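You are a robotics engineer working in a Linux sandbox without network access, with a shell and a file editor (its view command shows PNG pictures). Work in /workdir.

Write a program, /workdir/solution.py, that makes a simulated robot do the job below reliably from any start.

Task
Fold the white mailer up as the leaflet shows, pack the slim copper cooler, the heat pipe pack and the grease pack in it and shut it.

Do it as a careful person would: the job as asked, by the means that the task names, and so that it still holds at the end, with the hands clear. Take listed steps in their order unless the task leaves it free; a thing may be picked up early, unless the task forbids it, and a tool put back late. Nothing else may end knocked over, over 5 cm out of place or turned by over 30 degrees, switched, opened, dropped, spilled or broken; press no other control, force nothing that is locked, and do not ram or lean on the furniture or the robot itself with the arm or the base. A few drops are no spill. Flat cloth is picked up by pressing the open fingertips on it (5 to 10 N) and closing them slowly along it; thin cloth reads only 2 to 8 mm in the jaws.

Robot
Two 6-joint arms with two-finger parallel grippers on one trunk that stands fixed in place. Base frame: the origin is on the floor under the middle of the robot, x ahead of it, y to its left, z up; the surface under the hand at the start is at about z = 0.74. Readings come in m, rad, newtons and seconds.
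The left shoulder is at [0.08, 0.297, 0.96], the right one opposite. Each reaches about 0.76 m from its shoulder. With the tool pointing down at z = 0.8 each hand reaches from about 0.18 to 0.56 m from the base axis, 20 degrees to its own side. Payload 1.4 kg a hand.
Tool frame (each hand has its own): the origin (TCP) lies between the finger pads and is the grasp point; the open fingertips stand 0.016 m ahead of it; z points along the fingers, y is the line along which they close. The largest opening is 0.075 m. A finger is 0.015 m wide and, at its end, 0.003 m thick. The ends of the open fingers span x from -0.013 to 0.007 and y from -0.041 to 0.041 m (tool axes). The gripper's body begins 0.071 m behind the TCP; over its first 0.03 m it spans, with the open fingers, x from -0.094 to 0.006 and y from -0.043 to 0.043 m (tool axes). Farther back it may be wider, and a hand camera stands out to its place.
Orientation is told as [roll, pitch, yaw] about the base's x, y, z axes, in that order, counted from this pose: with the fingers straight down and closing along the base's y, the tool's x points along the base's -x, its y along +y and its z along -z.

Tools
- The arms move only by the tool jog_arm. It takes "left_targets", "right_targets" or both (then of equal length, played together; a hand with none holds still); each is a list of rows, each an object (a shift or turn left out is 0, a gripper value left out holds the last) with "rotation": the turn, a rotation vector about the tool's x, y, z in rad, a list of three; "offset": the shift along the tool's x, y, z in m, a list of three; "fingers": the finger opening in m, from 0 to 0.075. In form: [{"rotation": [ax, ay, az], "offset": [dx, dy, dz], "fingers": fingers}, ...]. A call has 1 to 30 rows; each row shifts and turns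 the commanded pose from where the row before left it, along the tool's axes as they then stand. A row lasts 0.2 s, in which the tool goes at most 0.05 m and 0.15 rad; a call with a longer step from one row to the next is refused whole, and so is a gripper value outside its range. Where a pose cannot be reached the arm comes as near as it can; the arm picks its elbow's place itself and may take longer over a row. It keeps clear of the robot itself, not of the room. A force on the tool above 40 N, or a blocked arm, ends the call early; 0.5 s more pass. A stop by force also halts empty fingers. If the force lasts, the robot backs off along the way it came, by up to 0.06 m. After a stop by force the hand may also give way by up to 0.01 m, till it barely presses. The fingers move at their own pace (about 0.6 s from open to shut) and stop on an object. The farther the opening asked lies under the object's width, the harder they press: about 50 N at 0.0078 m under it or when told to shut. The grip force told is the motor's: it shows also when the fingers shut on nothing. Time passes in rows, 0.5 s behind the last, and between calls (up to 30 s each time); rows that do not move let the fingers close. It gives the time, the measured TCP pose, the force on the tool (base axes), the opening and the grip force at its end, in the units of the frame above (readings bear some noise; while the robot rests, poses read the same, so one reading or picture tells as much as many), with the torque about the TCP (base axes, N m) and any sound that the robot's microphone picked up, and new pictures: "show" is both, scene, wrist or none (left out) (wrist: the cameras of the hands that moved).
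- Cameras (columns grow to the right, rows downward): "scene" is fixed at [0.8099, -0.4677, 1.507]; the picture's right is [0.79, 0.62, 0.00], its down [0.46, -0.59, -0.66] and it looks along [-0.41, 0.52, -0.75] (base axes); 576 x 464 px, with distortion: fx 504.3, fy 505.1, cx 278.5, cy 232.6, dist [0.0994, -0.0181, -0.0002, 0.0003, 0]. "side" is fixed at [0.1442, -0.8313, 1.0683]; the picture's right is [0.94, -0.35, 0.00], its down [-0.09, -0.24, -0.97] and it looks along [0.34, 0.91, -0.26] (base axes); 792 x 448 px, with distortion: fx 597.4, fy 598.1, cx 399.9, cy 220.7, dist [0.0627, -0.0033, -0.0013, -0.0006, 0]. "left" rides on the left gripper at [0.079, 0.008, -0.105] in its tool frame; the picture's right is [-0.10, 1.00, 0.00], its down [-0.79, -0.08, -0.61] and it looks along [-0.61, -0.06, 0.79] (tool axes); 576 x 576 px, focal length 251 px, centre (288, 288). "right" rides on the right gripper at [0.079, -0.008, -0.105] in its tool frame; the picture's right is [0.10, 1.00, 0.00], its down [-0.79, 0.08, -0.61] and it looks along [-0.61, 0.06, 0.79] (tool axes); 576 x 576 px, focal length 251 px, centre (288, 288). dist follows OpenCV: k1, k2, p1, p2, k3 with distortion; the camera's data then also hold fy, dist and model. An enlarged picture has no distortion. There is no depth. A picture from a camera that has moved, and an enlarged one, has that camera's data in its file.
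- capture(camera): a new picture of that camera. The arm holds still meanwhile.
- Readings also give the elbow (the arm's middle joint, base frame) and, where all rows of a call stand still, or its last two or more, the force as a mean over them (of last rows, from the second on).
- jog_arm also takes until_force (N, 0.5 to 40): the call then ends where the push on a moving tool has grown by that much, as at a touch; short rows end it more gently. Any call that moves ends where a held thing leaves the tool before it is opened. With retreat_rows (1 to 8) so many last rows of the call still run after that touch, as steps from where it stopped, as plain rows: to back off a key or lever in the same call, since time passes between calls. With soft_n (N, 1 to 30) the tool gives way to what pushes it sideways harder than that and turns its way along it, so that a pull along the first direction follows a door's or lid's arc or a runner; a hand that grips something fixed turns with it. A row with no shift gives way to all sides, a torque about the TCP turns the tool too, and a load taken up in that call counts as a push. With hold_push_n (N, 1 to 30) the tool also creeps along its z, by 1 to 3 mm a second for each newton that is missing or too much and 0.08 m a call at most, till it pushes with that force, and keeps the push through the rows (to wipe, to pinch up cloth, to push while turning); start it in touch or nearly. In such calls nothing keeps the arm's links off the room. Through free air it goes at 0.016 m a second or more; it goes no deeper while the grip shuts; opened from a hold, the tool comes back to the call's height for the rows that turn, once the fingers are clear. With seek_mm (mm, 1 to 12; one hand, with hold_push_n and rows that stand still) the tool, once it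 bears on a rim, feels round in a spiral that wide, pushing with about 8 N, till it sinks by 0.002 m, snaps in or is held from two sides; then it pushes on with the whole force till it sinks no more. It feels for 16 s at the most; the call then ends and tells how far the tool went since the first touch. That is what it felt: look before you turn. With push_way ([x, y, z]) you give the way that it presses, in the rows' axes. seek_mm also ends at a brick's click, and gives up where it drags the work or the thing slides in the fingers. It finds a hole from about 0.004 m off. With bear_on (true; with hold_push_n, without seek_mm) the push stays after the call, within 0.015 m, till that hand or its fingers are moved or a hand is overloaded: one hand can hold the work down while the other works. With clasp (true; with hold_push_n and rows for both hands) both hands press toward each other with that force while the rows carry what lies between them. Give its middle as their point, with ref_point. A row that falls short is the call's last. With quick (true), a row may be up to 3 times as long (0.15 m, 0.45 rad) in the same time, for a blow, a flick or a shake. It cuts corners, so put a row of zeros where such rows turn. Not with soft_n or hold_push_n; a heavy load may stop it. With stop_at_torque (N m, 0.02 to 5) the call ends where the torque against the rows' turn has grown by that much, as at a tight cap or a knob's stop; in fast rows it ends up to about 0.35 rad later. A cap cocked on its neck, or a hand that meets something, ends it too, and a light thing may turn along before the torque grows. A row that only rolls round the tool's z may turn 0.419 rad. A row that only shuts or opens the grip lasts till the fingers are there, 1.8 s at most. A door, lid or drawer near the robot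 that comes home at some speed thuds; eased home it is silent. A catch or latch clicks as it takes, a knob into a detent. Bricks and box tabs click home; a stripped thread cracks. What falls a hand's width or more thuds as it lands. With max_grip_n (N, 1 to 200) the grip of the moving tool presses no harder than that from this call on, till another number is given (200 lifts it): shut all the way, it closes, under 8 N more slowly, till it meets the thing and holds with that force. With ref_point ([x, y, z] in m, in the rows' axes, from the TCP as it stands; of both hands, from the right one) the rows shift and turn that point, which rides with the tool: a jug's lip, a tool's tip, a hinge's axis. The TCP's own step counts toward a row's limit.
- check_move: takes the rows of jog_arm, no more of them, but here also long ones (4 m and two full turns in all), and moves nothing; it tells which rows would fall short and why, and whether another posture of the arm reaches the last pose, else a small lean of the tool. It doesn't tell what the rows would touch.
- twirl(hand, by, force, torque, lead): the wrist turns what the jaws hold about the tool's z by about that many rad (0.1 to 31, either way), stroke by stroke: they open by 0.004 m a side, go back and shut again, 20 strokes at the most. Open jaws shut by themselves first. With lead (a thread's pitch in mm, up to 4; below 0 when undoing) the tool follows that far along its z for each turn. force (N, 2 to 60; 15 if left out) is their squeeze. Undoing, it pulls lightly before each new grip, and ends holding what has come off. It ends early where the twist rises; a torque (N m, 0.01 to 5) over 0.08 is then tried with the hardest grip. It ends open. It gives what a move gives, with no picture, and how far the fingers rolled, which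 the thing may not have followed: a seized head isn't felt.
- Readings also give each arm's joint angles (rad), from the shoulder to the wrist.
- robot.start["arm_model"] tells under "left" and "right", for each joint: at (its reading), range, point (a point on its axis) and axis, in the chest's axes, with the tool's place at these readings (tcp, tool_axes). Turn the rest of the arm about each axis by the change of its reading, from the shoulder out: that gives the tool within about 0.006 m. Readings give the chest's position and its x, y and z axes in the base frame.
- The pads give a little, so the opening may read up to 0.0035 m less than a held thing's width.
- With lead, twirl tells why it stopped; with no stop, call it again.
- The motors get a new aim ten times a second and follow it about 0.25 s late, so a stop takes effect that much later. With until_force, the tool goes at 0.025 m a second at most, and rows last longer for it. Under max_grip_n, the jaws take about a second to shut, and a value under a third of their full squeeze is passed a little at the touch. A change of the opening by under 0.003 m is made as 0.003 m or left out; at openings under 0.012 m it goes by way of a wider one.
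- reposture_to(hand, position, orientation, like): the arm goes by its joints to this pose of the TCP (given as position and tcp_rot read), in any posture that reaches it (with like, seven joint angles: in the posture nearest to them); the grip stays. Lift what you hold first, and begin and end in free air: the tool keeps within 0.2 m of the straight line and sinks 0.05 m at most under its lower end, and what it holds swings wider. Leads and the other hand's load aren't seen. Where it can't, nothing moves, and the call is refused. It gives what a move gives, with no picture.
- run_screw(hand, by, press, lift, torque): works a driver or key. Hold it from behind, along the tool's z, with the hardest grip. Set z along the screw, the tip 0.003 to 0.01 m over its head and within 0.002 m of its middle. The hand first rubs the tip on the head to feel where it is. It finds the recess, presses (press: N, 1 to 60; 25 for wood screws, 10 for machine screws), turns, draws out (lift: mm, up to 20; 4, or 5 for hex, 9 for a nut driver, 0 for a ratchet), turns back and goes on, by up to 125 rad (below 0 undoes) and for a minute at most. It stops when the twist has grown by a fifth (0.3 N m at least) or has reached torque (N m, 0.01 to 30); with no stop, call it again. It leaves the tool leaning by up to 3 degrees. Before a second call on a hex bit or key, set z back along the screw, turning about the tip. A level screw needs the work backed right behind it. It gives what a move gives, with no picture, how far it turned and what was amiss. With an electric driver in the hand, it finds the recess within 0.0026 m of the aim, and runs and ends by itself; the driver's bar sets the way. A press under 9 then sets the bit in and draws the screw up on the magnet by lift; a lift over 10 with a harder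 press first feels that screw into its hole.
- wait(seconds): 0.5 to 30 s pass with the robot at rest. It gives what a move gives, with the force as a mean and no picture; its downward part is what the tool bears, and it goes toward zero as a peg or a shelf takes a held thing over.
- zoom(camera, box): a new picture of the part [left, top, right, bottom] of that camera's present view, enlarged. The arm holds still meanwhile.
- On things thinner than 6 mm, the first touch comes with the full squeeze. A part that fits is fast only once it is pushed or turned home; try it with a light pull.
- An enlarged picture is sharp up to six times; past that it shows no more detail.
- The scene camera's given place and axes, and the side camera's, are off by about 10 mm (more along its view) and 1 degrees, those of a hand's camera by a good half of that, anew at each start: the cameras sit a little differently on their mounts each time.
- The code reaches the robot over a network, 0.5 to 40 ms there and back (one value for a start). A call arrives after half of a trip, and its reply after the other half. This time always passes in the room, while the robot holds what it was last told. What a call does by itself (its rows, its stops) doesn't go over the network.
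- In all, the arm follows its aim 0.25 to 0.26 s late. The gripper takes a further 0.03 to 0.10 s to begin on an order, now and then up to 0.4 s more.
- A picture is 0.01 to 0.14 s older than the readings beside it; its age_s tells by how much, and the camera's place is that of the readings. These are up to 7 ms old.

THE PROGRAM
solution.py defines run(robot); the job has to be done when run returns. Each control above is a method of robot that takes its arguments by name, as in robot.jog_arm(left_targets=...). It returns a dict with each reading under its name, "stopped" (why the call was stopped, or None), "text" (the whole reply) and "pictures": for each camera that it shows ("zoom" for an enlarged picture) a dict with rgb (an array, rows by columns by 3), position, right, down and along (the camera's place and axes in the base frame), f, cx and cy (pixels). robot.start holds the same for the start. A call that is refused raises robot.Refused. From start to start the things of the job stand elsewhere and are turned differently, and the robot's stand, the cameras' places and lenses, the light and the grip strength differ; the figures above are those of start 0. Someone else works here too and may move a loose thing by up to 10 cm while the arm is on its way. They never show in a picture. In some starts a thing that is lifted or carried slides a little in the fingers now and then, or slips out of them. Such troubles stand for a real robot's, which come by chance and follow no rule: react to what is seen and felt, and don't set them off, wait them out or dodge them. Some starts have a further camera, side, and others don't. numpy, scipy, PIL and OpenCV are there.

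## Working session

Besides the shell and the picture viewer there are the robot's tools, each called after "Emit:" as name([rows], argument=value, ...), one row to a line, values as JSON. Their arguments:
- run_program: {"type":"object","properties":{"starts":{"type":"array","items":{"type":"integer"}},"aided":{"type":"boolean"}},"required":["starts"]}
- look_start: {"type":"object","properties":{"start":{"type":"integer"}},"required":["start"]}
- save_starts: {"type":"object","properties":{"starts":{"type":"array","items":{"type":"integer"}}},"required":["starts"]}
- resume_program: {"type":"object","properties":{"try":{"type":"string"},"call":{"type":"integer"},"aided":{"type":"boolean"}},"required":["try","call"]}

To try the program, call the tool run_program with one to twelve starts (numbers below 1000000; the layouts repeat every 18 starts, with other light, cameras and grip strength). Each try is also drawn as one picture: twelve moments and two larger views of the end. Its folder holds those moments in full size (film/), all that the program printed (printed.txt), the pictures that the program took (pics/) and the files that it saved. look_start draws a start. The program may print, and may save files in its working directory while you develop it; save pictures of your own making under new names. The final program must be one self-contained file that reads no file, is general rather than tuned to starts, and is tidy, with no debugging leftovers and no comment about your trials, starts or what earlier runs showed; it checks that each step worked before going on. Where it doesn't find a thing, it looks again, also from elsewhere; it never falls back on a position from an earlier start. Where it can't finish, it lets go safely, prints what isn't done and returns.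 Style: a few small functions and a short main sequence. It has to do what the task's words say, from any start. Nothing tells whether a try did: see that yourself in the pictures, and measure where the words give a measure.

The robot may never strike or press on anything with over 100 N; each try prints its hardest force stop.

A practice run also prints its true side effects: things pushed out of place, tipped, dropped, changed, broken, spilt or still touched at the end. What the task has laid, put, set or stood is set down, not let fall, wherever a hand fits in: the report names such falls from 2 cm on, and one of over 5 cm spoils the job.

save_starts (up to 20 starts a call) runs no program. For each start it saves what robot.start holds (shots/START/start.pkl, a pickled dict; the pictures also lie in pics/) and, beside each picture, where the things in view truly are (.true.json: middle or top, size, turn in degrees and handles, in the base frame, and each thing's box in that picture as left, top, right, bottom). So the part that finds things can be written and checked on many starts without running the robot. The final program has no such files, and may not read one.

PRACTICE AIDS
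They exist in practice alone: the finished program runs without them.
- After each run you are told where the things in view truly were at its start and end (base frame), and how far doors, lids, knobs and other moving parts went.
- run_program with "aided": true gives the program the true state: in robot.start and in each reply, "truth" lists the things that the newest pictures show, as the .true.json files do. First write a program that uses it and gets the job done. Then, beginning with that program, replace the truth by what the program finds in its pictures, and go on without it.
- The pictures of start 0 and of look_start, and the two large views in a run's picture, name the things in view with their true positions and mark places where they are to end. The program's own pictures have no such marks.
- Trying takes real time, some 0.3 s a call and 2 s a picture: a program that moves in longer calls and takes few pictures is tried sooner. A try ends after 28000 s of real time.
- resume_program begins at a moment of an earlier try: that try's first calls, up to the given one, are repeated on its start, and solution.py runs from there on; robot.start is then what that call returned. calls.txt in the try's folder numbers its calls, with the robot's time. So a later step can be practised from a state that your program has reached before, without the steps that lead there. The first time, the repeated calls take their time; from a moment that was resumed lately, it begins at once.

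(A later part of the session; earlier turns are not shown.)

```bash
cd /workdir; ls; ls dev; wc -l dev/*.py; cat dev/core.py
```

```text
dev
pics
runs
shots
solution.py
start0
__pycache__
an_cal.py
an_cal2.py
an_cal3.py
blank.py
cal.pkl
cal4.pkl
cal4.py
core.py
ctl.py
devh.py
fk.py
geo.py
gshape.py
house.py
items.pkl
items.py
kin.py
lib0.py
marks
mont.py
o.sh
poses.pkl
pre.txt
pre2.txt
rect.py
show.sh
steps.py
stiff.py
top.py
top2.py
   20 dev/an_cal.py
   40 dev/an_cal2.py
   39 dev/an_cal3.py
   45 dev/blank.py
   31 dev/cal4.py
  185 dev/core.py
  119 dev/ctl.py
  121 dev/devh.py
    4 dev/fk.py
   35 dev/geo.py
   17 dev/gshape.py
   20 dev/house.py
   25 dev/items.py
   31 dev/kin.py
   52 dev/lib0.py
   11 dev/mont.py
   16 dev/rect.py
  207 dev/steps.py
   10 dev/stiff.py
   15 dev/top.py
   21 dev/top2.py
 1064 total
import numpy as np, cv2
from collections import namedtuple
from scipy.spatial.transform import Rotation
TABLE=740.0
UP=np.array([0,0,1.])
def unit(v):
    v=np.array(v,float); return v/np.linalg.norm(v)
def turn(v):
    return cv2.Rodrigues(np.array(v,float))[0]
def turn_of(R):
    return Rotation.from_matrix(R).as_rotvec()
def sin(a): return np.sin(np.radians(a))
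def cos(a): return np.cos(np.radians(a))

# ---------------------------------------------------------------- mailer
Panel=namedtuple('Panel','parent hinge out outline')
def make_panels():
    whole=lambda half:half+[(-x,y) for x,y in half[::-1] if x]
    ear=[(90,59.5),(139,59.5),(142.7,63),(142.7,105.7),(117.5,119.7),(90,122)]
    panels={'base':Panel(None,(0,0),(0,1),whole([(93.3,-56.5),(93.3,56.5)])),
        'front':Panel('base',(0,-56.5),(0,-1),whole([(90.5,-56.5),(90.5,-124),(10.5,-124),(9.1,-118.7),(5.3,-114.9),(0,-113.5)])),
        'back':Panel('base',(0,56.5),(0,1),whole([(90.5,56.5),(90.5,124.5)])),
        'lid':Panel('back',(0,124.5),(0,1),whole([(82.7,124.5),(82.7,234)])),
        'flap':Panel('lid',(0,234),(0,1),whole([(77.7,234),(77.7,274),(75,284.5),(67.3,292.3),(56.7,295.3)]))}
    for s in(1,-1):
        for name,parent,x,outline in(('front ear','front',90,[(x,-y) for x,y in ear]),('back ear','back',90,ear),
            ('outer','base',93.3,[(93.3,-57.8),(161.3,-57.8),(161.3,57.8),(93.3,57.8)]),
            ('top',('outer',s),161.3,[(161.3,-53.7),(168.2,-53.5),(168.2,53.5),(161.3,53.7)]),
            ('inner',('top',s),168.2,[(168.2,-53.5),(234.5,-50.5),(234.5,-40),(238,-38),(238,-21),(234.5,-19),(234.5,19),(238,21),(238,38),(234.5,40),(234.5,50.5),(168.2,53.5)]),
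            ('wing','lid',82,[(82,125.5),(91,128),(101,133),(111.5,141),(124,153),(141,173),(141,206.5),(82.7,227)])):
            panels[name,s]=Panel(parent,(s*x,0),(s,0),[(s*u,v) for u,v in outline])
    return panels
PANELS=make_panels()
def panel_frames(angles):
    frames={'base':(np.eye(3),np.zeros(3))}
    for name,p in PANELS.items():
        if p.parent:
            R,t=frames[p.parent]; h=np.r_[p.hinge,1.5]; Q=turn(np.radians(angles[name])*np.array([p.out[1],-p.out[0],0]))
            frames[name]=R@Q,t+R@(h-Q@h)
    return frames

# ---------------------------------------------------------------- arms
JOINTS=[0,1,3,4,5,6]
PLAY=np.radians([0.35,1.3,0.9,1.2,1.1,1.0])
STIFFNESS=np.array([80,70,70,23,16.5,20])*1e3
Pose=namedtuple('Pose','point axes grip finger force',defaults=(0,0,np.zeros(3)))
def axes(wrist,camera):
    z=-unit(wrist); x=unit(np.array(camera,float)-z*(z@camera)); return np.stack([x,np.cross(z,x),z],1)
def tip_of(pose):
    return np.array([1,pose.finger,16.])
class Arm:
    def __init__(s,name,start):
        m=start['arm_model'][name]; chest=np.array([0,0,0.96]); s.name=name
        s.at=np.array(m['at'])[JOINTS]; s.limits=np.array(m['range'])[JOINTS]+np.radians([[3,-3]]*3+[[7,-7],[5,-5],[4,-4]])
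        s.points=(np.array(m['point'])[JOINTS]+chest)*1e3; s.axes=np.array([unit(a) for a in np.array(m['axis'])[JOINTS]])
        s.tcp=(np.array(m['tcp'])+chest)*1e3; s.tool=Rotation.from_matrix(np.array(m['tool_axes']).T).as_matrix()
        s.error=np.zeros(17); s.read(start); s.rebase(); s.grip=s.width
    def read(s,r):
        s.q=np.array(r[s.name+'_joint angles'])[JOINTS]; s.width=r[s.name+'_grip_width']*1e3
        s.force=np.array(r[s.name+'_ft_force']); s.moment=np.array(r[s.name+'_moment']); s.squeeze=r[s.name+'_finger_force']
    def rebase(s):
        s.aim=s.q.copy(); s.goal=s.q.copy(); s.side=np.zeros(6); s.bend=np.zeros(6); s.push=np.zeros(3)
    def chain(s,q):
        R=np.eye(3); t=np.zeros(3); P=[]; A=[]
        for p,a,d in zip(s.points,s.axes,q-s.at):
            P.append(R@p+t); A.append(R@a); Q=turn(a*d); t=t+R@(p-Q@p); R=R@Q
        return R@s.tcp+t,R@s.tool,np.array(P),np.array(A)
    def true(s,q=None,e=None):
        q=s.q if q is None else q; e=s.error if e is None else e
        p,R,P,A=s.chain(q); sag=7.5e-5*(A*np.cross(p+R@[-44,0,-90]-P,-UP)).sum(1)*[0,0,0,1,1,0]
        p,R=s.chain(q+e[:6]+sag)[:2]; B=turn([e[9],e[10],0])
        return B@(p-s.points[0])+s.points[0]+e[6:9],B@R
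    def solve(s,p,R,q):
        for _ in range(40):
            pp,RR=s.true(q); e=np.r_[p-pp,150*turn_of(R@RR.T)]
            if e@e<0.002: break
            _,_,P,A=s.chain(q); J=np.vstack([np.cross(A,pp-P).T,150*A.T])
            dq=J.T@np.linalg.solve(J@J.T+20*np.eye(6),e)
            q=np.clip(q+dq*min(1,0.4/abs(dq).max()),*s.limits.T)
        return q,np.linalg.norm(e)
    def levers(s,q,tip):
        p,R,P,A=s.chain(q); return np.cross(A,p+R@tip-P)
    def posture(s,p,R):
        d=p-200*R[:,2]-s.points[0]; best=None
        for roll in(0,1.5,-1.5):
            q,miss=s.solve(p,R,np.array([np.arctan2(d[1],d[0]),0.24,1.4,1.0,1.57,roll]))
            if best is None or miss<best[1]: best=q,miss
            if miss<0.5: break
        return best
    def rows(s,path):
        """Rows that lead the joints through the path, each aimed past its dead band."""
        rows=[]; p0,R0=s.chain(s.aim)[:2]
        for q,bend,grip in path:
            s.side=np.clip(s.side+(q+bend-s.goal-s.bend)/0.003,-1,1); s.goal,s.bend=q,bend; s.aim=q+bend+PLAY*s.side
            p,R=s.chain(s.aim)[:2]; rows.append((R0.T@(p-p0)/1e3,turn_of(R0.T@R),grip)); p0,R0=p,R
        return rows
    def correction(s):
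        error=s.goal-s.q; lead=s.aim-s.q; p0,R0=s.chain(s.aim)[:2]
        s.aim=np.where(abs(error)<0.0015,s.q+0.7*lead,np.where(error*lead>0,s.aim+error,s.goal+0.85*PLAY*np.sign(error)))
        p,R=s.chain(s.aim)[:2]
        return [(R0.T@(p-p0)/1e3,turn_of(R0.T@R),None)]

class Trouble(Exception): pass

class Hands:
    """Moves the two arms (keys 1: right, -1: left) through poses given in the mailer's frame, in mm."""
    def __init__(s,robot,start):
        s.robot=robot; s.arm={1:Arm('right',start),-1:Arm('left',start)}; s.place=np.zeros(3)
    def frame(s):
        return turn([0,0,s.place[2]]),np.r_[s.place[:2],TABLE]
    def tip(s,h,finger=0):
        M,o=s.frame(); p,R=s.arm[h].true(); return M.T@(p+R@[1,finger,16]-o)
    def take(s,reply):
        for a in s.arm.values(): a.read(reply)
        s.reply=reply; return reply
    def send(s,rows,**options):
        parts=[max(1,*[int(np.ceil(max(np.linalg.norm(o)/0.048,np.linalg.norm(r)/0.145))) for o,r,_ in step]) for step in zip(*rows.values())]
        calls={}
        for h,steps in rows.items():
            out=calls[s.arm[h].name+'_targets']=[]
            for (o,r,grip),n in zip(steps,parts):
                for i in range(n):
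                    out.append({'offset':(turn(r*i/n).T@o/n).tolist(),'rotation':(r/n).tolist()})
                    if grip is not None and grip!=s.arm[h].grip: out[-1]['fingers']=grip/1e3; s.arm[h].grip=grip
        for i in range(0,sum(parts),30):
            chunk={k:v[i:i+30] for k,v in calls.items()}
            text=s.robot.check_move(**chunk)['text']
            if 'every row' not in text: raise Trouble(text[:200])
            if s.take(s.robot.jog_arm(**chunk,**options))['stopped']:
                print('   STOPPED',s.reply['stopped'])
                for h in rows: s.arm[h].rebase()
                return False
        return True
    def play(s,paths,settle,**options):
        n=max(map(len,paths.values()))+1
        done=s.send({h:s.arm[h].rows(path+path[-1:]*(n-len(path))) for h,path in paths.items()},**options)
        for _ in range(settle):
            if done and any(np.linalg.norm(s.arm[h].true()[0]-s.arm[h].true(s.arm[h].goal)[0])>0.8 for h in paths):
                s.send({h:s.arm[h].correction() for h in paths})
        return done
    def target(s,pose):
        M,o=s.frame(); R=M@pose.axes; return o+M@np.array(pose.point,float)-R@tip_of(pose),R
    def line(s,h,poses,step):
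        a=s.arm[h]; q=a.goal; p0,R0=a.true(q); path=[]
        for pose in poses:
            p1,R1=s.target(pose); tip=tip_of(pose); f0,a.push=a.push,s.frame()[0]@pose.force
            t0,t1=p0+R0@tip,p1+R1@tip; d=turn_of(R0.T@R1)
            n=max(1,int(np.ceil(max(np.linalg.norm(t1-t0)/step,np.linalg.norm(a.push-f0)/6,np.linalg.norm(d)/min(0.12,step/150)))))
            for i in range(1,n+1):
                R=R0@turn(d*i/n); q,miss=a.solve(t0+(t1-t0)*i/n-R@tip,R,q)
                path.append((q,a.levers(q,tip)@(f0+(a.push-f0)*i/n)/STIFFNESS,pose.grip))
            if miss>1: print('   UNREACHABLE',h,np.round(pose.point),round(miss,1),np.degrees(q).round())
            p0,R0=p1,R1
        return path
    def move(s,poses,step=20,settle=0,**options):
        """Straight lines of the fingertip; poses maps each moving hand to a list."""
        return s.play({h:s.line(h,p,step) for h,p in poses.items()},settle,**options)
    def swing(s,poses,settle=0):
        """Free-air travel, linear in the joints."""
        paths={}
        for h,stops in poses.items():
            a=s.arm[h]; q0=a.goal; paths[h]=[]
            for pose in stops:
                q1,miss=a.posture(*s.target(pose))
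                if miss>1: print('   UNREACHABLE',h,np.round(pose.point),round(miss,1),np.degrees(q1).round())
                (p0,R0),(p1,R1)=a.true(q0),a.true(q1)
                n=1+int(max(np.linalg.norm(p1-p0)/38,np.linalg.norm(turn_of(R0.T@R1))/0.125,abs(q1-q0).max()/0.13))
                paths[h]+=[(q0+(q1-q0)*i/n,np.zeros(6),pose.grip) for i in range(1,n+1)]; q0=q1; a.push=np.zeros(3)
        return s.play(paths,settle)
    def lacking(s,h,pose):
        """The further force that would bring the fingertip to its place."""
        a=s.arm[h]; J=a.levers(a.q,tip_of(pose))@s.frame()[0]; miss=pose.point-s.tip(h,pose.finger)
        if pose.force[2]<-PRESS: miss[2]=0
        force=np.linalg.solve(J.T@(J/STIFFNESS[:,None])+1.5*np.eye(3),miss)
        if pose.force[2]<-PRESS: force[2]=0
        return force
    def track(s,stages,step=10,gain=0.9,after=None):
        """Moves through stages of poses under load, making up for what the soft joints give."""
        extra={h:np.zeros(3) for h in(1,-1)}
        for stage in stages:
            s.move({h:[p._replace(force=p.force+extra[h]) for p in poses] for h,poses in stage.items()},step)
            for h,poses in stage.items(): extra[h]=np.clip(extra[h]+gain*s.lacking(h,poses[-1]),-8,8)
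            if after: after(extra)
        return extra
PRESS=7.9
```

```bash
cd /workdir; cat dev/steps.py
```

```text
from core import *
X,Y=np.array([1.,0,0]),np.array([0,1.,0])
def hand(out,camera,lean,tilt=0):
    """Tool axes: jaws across a crease, wrist tipped by tilt to the camera's side and then by lean outward."""
    return turn(np.radians(lean)*np.cross(UP,out))@axes(UP*cos(tilt)+camera*sin(tilt),camera)
def outer(R,out,grip):
    return np.sign(R[:,1]@out)*grip/2
def raised(pose,z):
    return pose._replace(point=np.r_[pose.point[:2],z],force=np.zeros(3))
def holder(h,x,y,lean=30,tilt=15,press=12):
    return Pose(np.array([x,y,2.]),hand(h*X,-Y,lean,tilt),0,0,-press*UP)
def rest(h): return Pose(np.array([h*270,-20,130.]),hand(h*X,-Y,10,0),0)

def prise(b,h,name,hinge,out,camera,length,tilt=0,also={},top=34,hold=0):
    for attempt in range(4):
        if prise1(b,h,name,hinge,out,camera,length,tilt,also,top,hold): return
        b.look('side',hinge,80,True)
def prise1(b,h,name,hinge,out,camera,length,tilt,also,top,hold):
    grip=length-3; shut=length-28; k=outer(hand(out,camera,0,tilt),out,grip); axis=b.frame()[0]@np.cross(UP,out)
    at=lambda lean,z,grip=grip:Pose(hinge+out*(length+4)+z*UP+camera*(z<0)*tilt/5,hand(out,camera,lean,tilt),grip,k)
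    b.swing({h:[at(5,60)],**also}); b.move({h:[at(5,8)]},settle=2)
    b.move({h:[at(5,-18)]},8); free=b.arm[h].moment@axis
    for lean in np.arange(2.8,-3,-0.6):
        b.move({h:[at(lean,-18)]},6); print('   lean',round(lean,1),np.round((b.arm[h].moment@axis-free)/grip*1e3,1))
        if (b.arm[h].moment@axis-free)/grip*1e3>7 or b.fake: break
    b.move({h:[at(lean,-18,shut)]},max_grip_n=10)
    w=length-7 if b.fake else b.arm[h].width; k=-np.sign(k)*w/2
    pivot=hinge+7*out if b.fake else b.tip(h,k); pivot[2]=-17; pivot+=camera*tilt/5
    roll=[Pose(pivot,hand(out,camera,-a,tilt),shut,k) for a in range(0,top-3,2)]
    b.move({h:roll},6); hold and b.wait(hold); b.look('side',hinge+out*30+20*UP,70); held=b.fake or b.arm[h].width>shut+3
    z=(b.tip(h,k)[2] if held and not b.fake else 6)+1; loose=raised(roll[-1],z)
    b.move({h:[loose,loose,loose._replace(grip=length),raised(loose,z+3)._replace(grip=length)]},24)
    b.move({h:[raised(loose,55)._replace(grip=length)]},30,max_grip_n=200)
    b.angle[name]=14; return held

def press_down(b,h,hold,start,height=60):
    """Brings the pusher to its start and the other hand onto the base."""
    b.swing({h:[raised(start,height)],-h:[raised(hold,height)]})
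    b.move({h:[raised(start,start.point[2]+8)],-h:[raised(hold,8)]},settle=1)
    b.move({h:[start],-h:[raised(hold,0),hold]},8)
    return hold._replace(point=b.tip(-h))
def overfold(b,h,name,at,stops,hold,view,height=60,away=None):
    """at(angle): the pusher's pose behind the panel at that angle."""
    hold=press_down(b,h,hold,at(stops[0]),height)
    stages=[{h:[at(a) for a in np.linspace(u,v,2+int((v-u)/12))[1:]],-h:[hold]} for u,v in zip(stops,stops[1:])]
    extra=b.track(stages,10); print('   extra',extra[h],extra[-h])
    b.angle[name]=stops[-1]; b.look('side',view+30*UP,80); b.wait(4)
    back=[at(a) for a in np.linspace(stops[-1]-10,95,5)]+[away or at(62)]; back=[p._replace(force=(p.force+extra[h])*max(0,1-i/4)*0.7) for i,p in enumerate(back)]
    b.move({h:back},14)
    b.angle[name]=90; b.move({h:[raised(back[-1],110)],-h:[raised(hold,2),raised(hold,height)]})
    b.look('side',view+30*UP,80,True)

def front_wall(b):
    H=np.array([70,-56.5,0])
    prise(b,1,'front',H,-Y,X,67.5,also={-1:[rest(-1)]},top=38,hold=4); b.look('side',H,80,True); b.mark('fp')
    front_over(b)
def front_over(b):
    H=np.array([55,-56.5,0])
    def at(a):
        lean=np.interp(a,[13,45],[15,28]); R=hand(-Y,X,lean,np.interp(a,[13,100],[18,28]))
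        u,z=(69.5,4.5) if a<5 else (67.5*cos(a)-15*sin(lean)-np.interp(a,[13,35],[4,7]),max(4.5,1.5+67.5*sin(a)-15*cos(lean))) if a<66 else (52*cos(a+3),1.5+52*sin(a+3))
        return Pose(H-u*Y+z*UP,R,75,outer(R,-Y,75),(Y*sin(a)+UP*cos(a))*np.interp(a,[15,40],[0,3.5]))
    overfold(b,1,'front',at,[0,15,24,36,50,68,90,110,128,140,150,154],holder(-1,-22,22,22,3,16),H)

def front_ear(b,h):
    H=np.array([h*90,-56.5,0]); R=lambda a:hand(h*X,-Y,np.interp(a,[-45,30],[44,52]),np.interp(a,[-45,0,150],[-18,-8,4]))
    def at(a):
        x,y=[np.interp(a,[-60,-45,-10,30,60,90,120,150],v) for v in([146,122,127,125,109,90,70,52],[-104,-101,-72,-44,-28,-22,-20,-28])]
        return Pose(np.array([h*x,y,15]),R(a),force=(Y*cos(a)-h*X*sin(a))*np.interp(a,[-30,0],[0,1.2]))
    overfold(b,h,('front ear',h),at,[-60,-45,60,120,148,150],holder(-h,-h*35,0,12,3),H,110,at(90)._replace(point=np.array([h*118,-22,15])))

def back_ear(b,h):
    H=np.array([h*90,76,0])
    prise(b,h,('back ear',h),H,h*X,-Y,52.7,tilt=15,also={-h:[rest(-h)]}); b.look('side',H,80,True)
    R=hand(h*X,-Y,40,10); at=lambda a:Pose(H+h*X*(68.7 if a<5 else 45.7 if a<15 else 40.7*cos(a))+UP*(3.5 if a<15 else 1.5+40.7*sin(a)),R,force=(UP*cos(a)-h*X*sin(a))*np.interp(a,[10,30],[0,1.5]))
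    overfold(b,h,('back ear',h),at,[0,10,90,152,154],holder(-h,-h*25,35,15,15),H)

def side_lift(b,h):
    H=np.array([h*168.2,0,0])
    prise(b,h,('inner',h),H,h*X,-Y,66.3,also={-h:[rest(-h)]}); b.look('side',H,80,True)

def on_back_ear(h,a,slant,grip=0,press=0):
    """A pinch on a back ear with the back wall at angle a; slant is the tool's angle to the wall's normal."""
    u,n=np.interp(slant,[-20,50],[36,32]),np.interp(slant,[-20,50],[30,28])
    return Pose(np.array([h*90,56.5+u*cos(a)-n*sin(a),1.5+u*sin(a)+n*cos(a)]),hand(h*X,-Y,0,a-slant),grip,0,-press*UP)
def drawn_back(pose,by):
    return pose._replace(point=pose.point-by*pose.axes[:,2],force=np.zeros(3))
def back_wall(b):
    held=None; V=np.array([0,80,50])
    for h,a0,a1,slant in((-1,0,28,-9),(1,28,60,20),(-1,60,86,44)):
        start=on_back_ear(h,a0,slant,26); above=drawn_back(start,45)
        if not held: b.swing({h:[raised(above,130)],-h:[raised(drawn_back(on_back_ear(-h,28,20,26),45),130)]})
        b.move({h:[above]},settle=1); b.move({h:[start]},12,settle=1)
        b.move({h:[start._replace(grip=0)]*3}); b.look('side',V,120)
        if held: b.move({-h:[held._replace(grip=26)]*3+[drawn_back(held,50)._replace(grip=26)],h:[on_back_ear(h,a0,slant,0,4)]})
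        b.angle['back']=a1
        b.move({h:[on_back_ear(h,a,slant,0,4) for a in np.linspace(a0,a1,5)]},10); held=on_back_ear(h,a1,slant); b.look('side',V,120)
    b.keep=on_back_ear(h,a1,slant,0,8); b.move({h:[b.keep]}); b.look('side',V,120,True)

def rolling(h,x,z,lean,grip,fx=0,fz=0):
    R=hand(h*X,-Y,lean,np.interp(z,[5,60],[12,24]) if x>150 else 24)
    return Pose(np.array([h*x,-8,z]),R,grip,-outer(R,h*X,grip),np.array([h*fx,0,fz]))
def side_roll(b,h):
    V=np.array([h*120,0,60]); A=b.angle
    def up(a):
        r=np.interp(a,[0,20,60,100],[135,131,126,121])
        return rolling(h,93.3+r*cos(a),3.5+r*sin(a),np.interp(a,[0,40],[50,44]),round(np.interp(a,[55,95],[0,70])),-0.9*sin(a),0.9*cos(a))
    def over(a):
        r=np.interp(a,[40,90],[52,29]); lean=np.interp(a,[20,90,130],[44,40,28]); f=115/r; x=93.3-r*sin(a)-1.5*cos(a)
        return rolling(h,x,69.5+r*cos(a)+1.5*sin(a),lean,round(np.interp(a,[40,80],[70,35]) if a<80 else max(28,(94.8-x)/cos(lean))),-f*cos(min(a,90)),-f*sin(a))
    def down(a):
        lean=np.interp(a,[48,60,70],[28,14,2]); r=np.interp(a,[48,66],[23,62]); x=86.4-r*cos(a)-1.5*sin(a)
        return rolling(h,x,68.7-r*sin(a)+1.5*cos(a),lean,round((94.8-x)/cos(lean)),0,-110/r*cos(a))
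    start=rolling(h,250,3.5,50,0)
    b.move({h:[raised(start,70)]},30); b.move({h:[raised(start,10)]},settle=1); b.move({h:[start,rolling(h,228,3.5,50,0)]},8)
    A['outer',h]=90; b.move({h:[up(a) for a in np.linspace(0,98,16)[1:]]},14); b.look('side',V,130)
    A['top',h]=90; b.move({h:[over(a) for a in np.linspace(8,130,13)[1:]]},10); b.look('side',V,130)
    A['inner',h]=70; b.move({h:[down(a) for a in np.linspace(48,70,9)[1:]]},10); b.look('side',V,130)
    seat(b,h)
def on_side(h,z,grip,press=0): return rolling(h,89.9,z,0,grip,0,-press)._replace(finger=0)
def seat(b,h):
    V=np.array([h*90,0,50]); b.angle['inner',h]=90
    b.move({h:[on_side(h,10,0)]*3},6); b.look('side',V,70)
    b.move({h:[on_side(h,10,0)]*3},6,max_grip_n=6)
    b.move({h:[on_side(h,6,0,12)]*2},6); b.look('side',V,70)
    b.move({h:[on_side(h,10,0)]+[on_side(h,10,26)]*2+[drawn_back(on_side(h,10,26),85)]},max_grip_n=200)
    p=Pose(np.array([h*87,-20,72]),hand(h*X,-Y,0,20),0)
    b.move({h:[raised(p,85)]*3},settle=1)
    b.move({h:[p,p._replace(force=-17*UP)]},6); b.move({h:[p,raised(p,90)]}); b.look('side',V,70,True)
def take_side(b,h):
    b.move({h:[drawn_back(on_side(h,25,28),62)]},settle=1); b.move({h:[on_side(h,25,28)]},12)
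    b.move({h:[on_side(h,25,0)]*3+[on_side(h,25,0,7)]})

def to_mailer(b,p):
    M,o=b.frame(); return M.T@(np.array(p,float)-o)
def reachable(b,h,pose):
    return b.arm[h].posture(*b.target(pose))[1]<0.5
def grasps(b,centre,along,width):
    for lean in(20,30,12,38,45):
        for h in sorted((1,-1),key=lambda h:-h*centre[0]):
            for u in(along,-along):
                pose=Pose(np.r_[centre[:2],3+lean/12],axes(UP*cos(lean)+u*sin(lean),u),width+22)
                if all(reachable(b,h,p) for p in(raised(pose,70),pose._replace(point=pose.point+8*Y))): return h,lean,pose
def pack(b,centre,along,width,level):
    h,lean,pick=grasps(b,centre,along,width); print('  grasp',h,lean)
    put=Pose(np.array([0,0,pick.point[2]+3+16*level]),axes(UP*cos(lean)+h*X*sin(lean),h*X),0)
    gate=put._replace(point=np.array([h*200,-10,125]))
    b.swing({h:[raised(pick,110)],-h:[rest(-h)]}); b.move({h:[raised(pick,35)]}); centre=centre+(level==2)*(b.frame()[0].T@[30,5,0]); h,lean,pick=grasps(b,centre,along,width); put=put._replace(axes=axes(UP*cos(lean)+h*X*sin(lean),h*X),point=np.array([0,0,pick.point[2]+3+16*level])); b.move({h:[raised(pick,30)]},settle=1); b.move({h:[pick]},10,settle=1)
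    shut=pick._replace(grip=0); b.move({h:[shut]*6},max_grip_n=12); b.move({h:[raised(shut,70)]},20)
    b.swing({h:[gate]}); b.move({h:[raised(put,110)]},30)
    b.track([{h:[raised(put,z)]} for z in(100,put.point[2]+25,put.point[2]+8)]+[{h:[raised(put,put.point[2]-4)]}],12)
    b.look('side',np.array([0,0,50]),150); free=put._replace(grip=width+10)
    b.move({h:[free]*3+[raised(free,110),gate._replace(grip=width+10)]},25,max_grip_n=200)

LID=np.array([0,59,69.5])
def along(a): return UP*cos(a)-Y*sin(a)
def on_rim(h,y=-12,x=88.5): return Pose(np.array([h*x,y,72.]),hand(h*X,-Y,55,15),0,0,-16*UP)
def hold_rim(b,h,also={}):
    p=on_rim(h); b.swing({h:[drawn_back(raised(p,90),70),raised(p,90)],**also},settle=1); b.move({h:[raised(p,72),p]},8)
def leave_rim(b,h):
    p=on_rim(h); b.move({h:[raised(p,72),raised(p,90),drawn_back(raised(p,90),70)]},25)
def on_wing(h,a,grip=0,lean=29,lid=4):
    out=h*X*cos(a)+along(lid+90)*sin(a)
    return Pose(LID+h*82*X+68*along(lid)+43*out,axes(along(lid)*cos(lean)+out*sin(lean),out),grip)
def wing(b,h,most=150):
    V=LID+60*UP; start=on_wing(h,0,36,lid=0)
    hold_rim(b,-h,{h:[drawn_back(start,110),drawn_back(start,45)]}); b.move({h:[drawn_back(start,45)]},settle=1); b.move({h:[start]},12)
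    b.move({h:[start._replace(grip=0)]*3}); b.look('side',V,150); b.angle['wing',h]=most; b.angle['lid']=4
    b.move({h:[on_wing(h,a) for a in np.linspace(0,most,16)]},14); b.look('side',V,150); b.wait(4)
    b.angle['wing',h]=88; b.move({h:[on_wing(h,a) for a in np.linspace(most,90,7)]},20)
    free=on_wing(h,90,30); b.move({h:[free]*2+[drawn_back(free,50)]},25); b.look('side',V,150,True)
    b.swing({h:[drawn_back(on_wing(h,20,30),110)]}); leave_rim(b,-h)
def on_flap(h,lid,flap,grip=0,lean=30,x=45,r=38):
    d=along(lid+flap)
    return Pose(LID+h*x*X+109.5*along(lid)+r*d,axes(d*cos(lean)+h*X*sin(lean),h*X-d),grip)
def flap_path(h,stops,**k):
    return [on_flap(h,*p,**k) for u,v in zip(stops,stops[1:]) for p in np.linspace(u,v,2+int(abs(np.subtract(u,v)).max()/12))[1:]]
def crease_flap(b,h=1,lid=-80,flap=105):
    V=LID+60*UP; start=on_flap(h,0,0,44)
    b.swing({h:[drawn_back(start,45)._replace(point=start.point+[h*100,0,50]),drawn_back(start,45)]},settle=1); b.move({h:[start]},12)
    b.move({h:[start._replace(grip=0)]*3}); b.look('side',V,150); b.angle['lid'],b.angle['flap']=lid,flap
    b.move({h:flap_path(h,[(0,0),(0,25),(lid,flap)])},14); b.look('side',V,150); b.wait(4)
    end=lid*.6+4,flap*.6-4; b.angle['lid'],b.angle['flap']=end
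    b.move({h:flap_path(h,[(lid,flap),end])},20)
    free=on_flap(h,*end,44); b.move({h:[free]*2+[drawn_back(free,45),drawn_back(free,45)._replace(point=free.point+[h*120,-60,40])]},25); b.look('side',V,150,True)
def hook(h,lid,flap,gap=0,push=0,r=35,slack=0):
    """One fingertip on the flap's outside; from 25 degrees on, the other on the lid's."""
    n=along(lid+flap+90); R=hand(-Y,h*X,26,25); p=LID-h*20*X+109.5*along(lid)+r*along(lid+flap)-(1.5+gap)*n
    m=along(max(lid,26)-90); span=(LID+109.5*along(lid)+1.5*m-p)@m/(along(-64)@m)
    grip=round(np.interp(lid,[-42,0,26],[10,span+12,span])+slack)
    return Pose(p,R,grip,outer(R,-Y,grip),push*along(lid+180+np.interp(flap,[58,90],[-32,0])))
def on_lid(h,a,grip,tilt,press=0,s=80,gap=0):
    R=hand(-Y,h*X,tilt,25)
    return Pose(LID-h*20*X+s*along(a)-(3+gap)*along(a+90),R,grip,-outer(R,-Y,grip),press*along(a+90))
def shut(b,h=1,lid=-42,flap=58):
    V=LID+30*UP; start=hook(h,lid,flap,24); up=drawn_back(start,45)
    hold_rim(b,-h,{h:[up._replace(point=up.point+[h*120,-30,20]),up]}); b.move({h:[start]},12); b.look('scene',V,150)
    stops=[(lid,flap,10,0),(-20,72,3,1),(5,88,0,2),(24,100,0,2.5),(36,112,0,3.5),(46,120,0,3.5),(58,120,0,3.5),(70,116,0,3.5)]
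    stages=[{h:[hook(h,l,f,g,p) for l,f,g,p in np.linspace(u,v,4)[1:]]} for u,v in zip(stops,stops[1:])]
    for st,(l,f,_,_) in zip(stages,stops[1:]):
        if b.fake: b.angle['lid'],b.angle['flap']=l,f; b.move(st); print(st[h][-1].grip)
    extra=b.track(stages,10,after=lambda e:(print('   extra',e[h]),b.look('side',V,150))); b.mark('hk')
    w=stages[-1][h][-1].grip
    b.move({h:[on_lid(h,70,w+15,20,1.5),on_lid(h,74,70,10,2)]},6); b.look('side',V,150)
    b.angle['lid'],b.angle['flap']=90,90
    b.move({h:[on_lid(h,a,70,8,3) for a in(80,85,90)]+[on_lid(h,92,70,8,9)]},6); b.look('side',V,150); b.wait(4)
    b.move({h:[on_lid(h,90,70,8,gap=g) for g in(0,30,90)]},10); b.look('side',V,150); leave_rim(b,-h); b.swing({1:[rest(1)],-1:[rest(-1)]}); b.wait(5); b.look('side',V,150)
```

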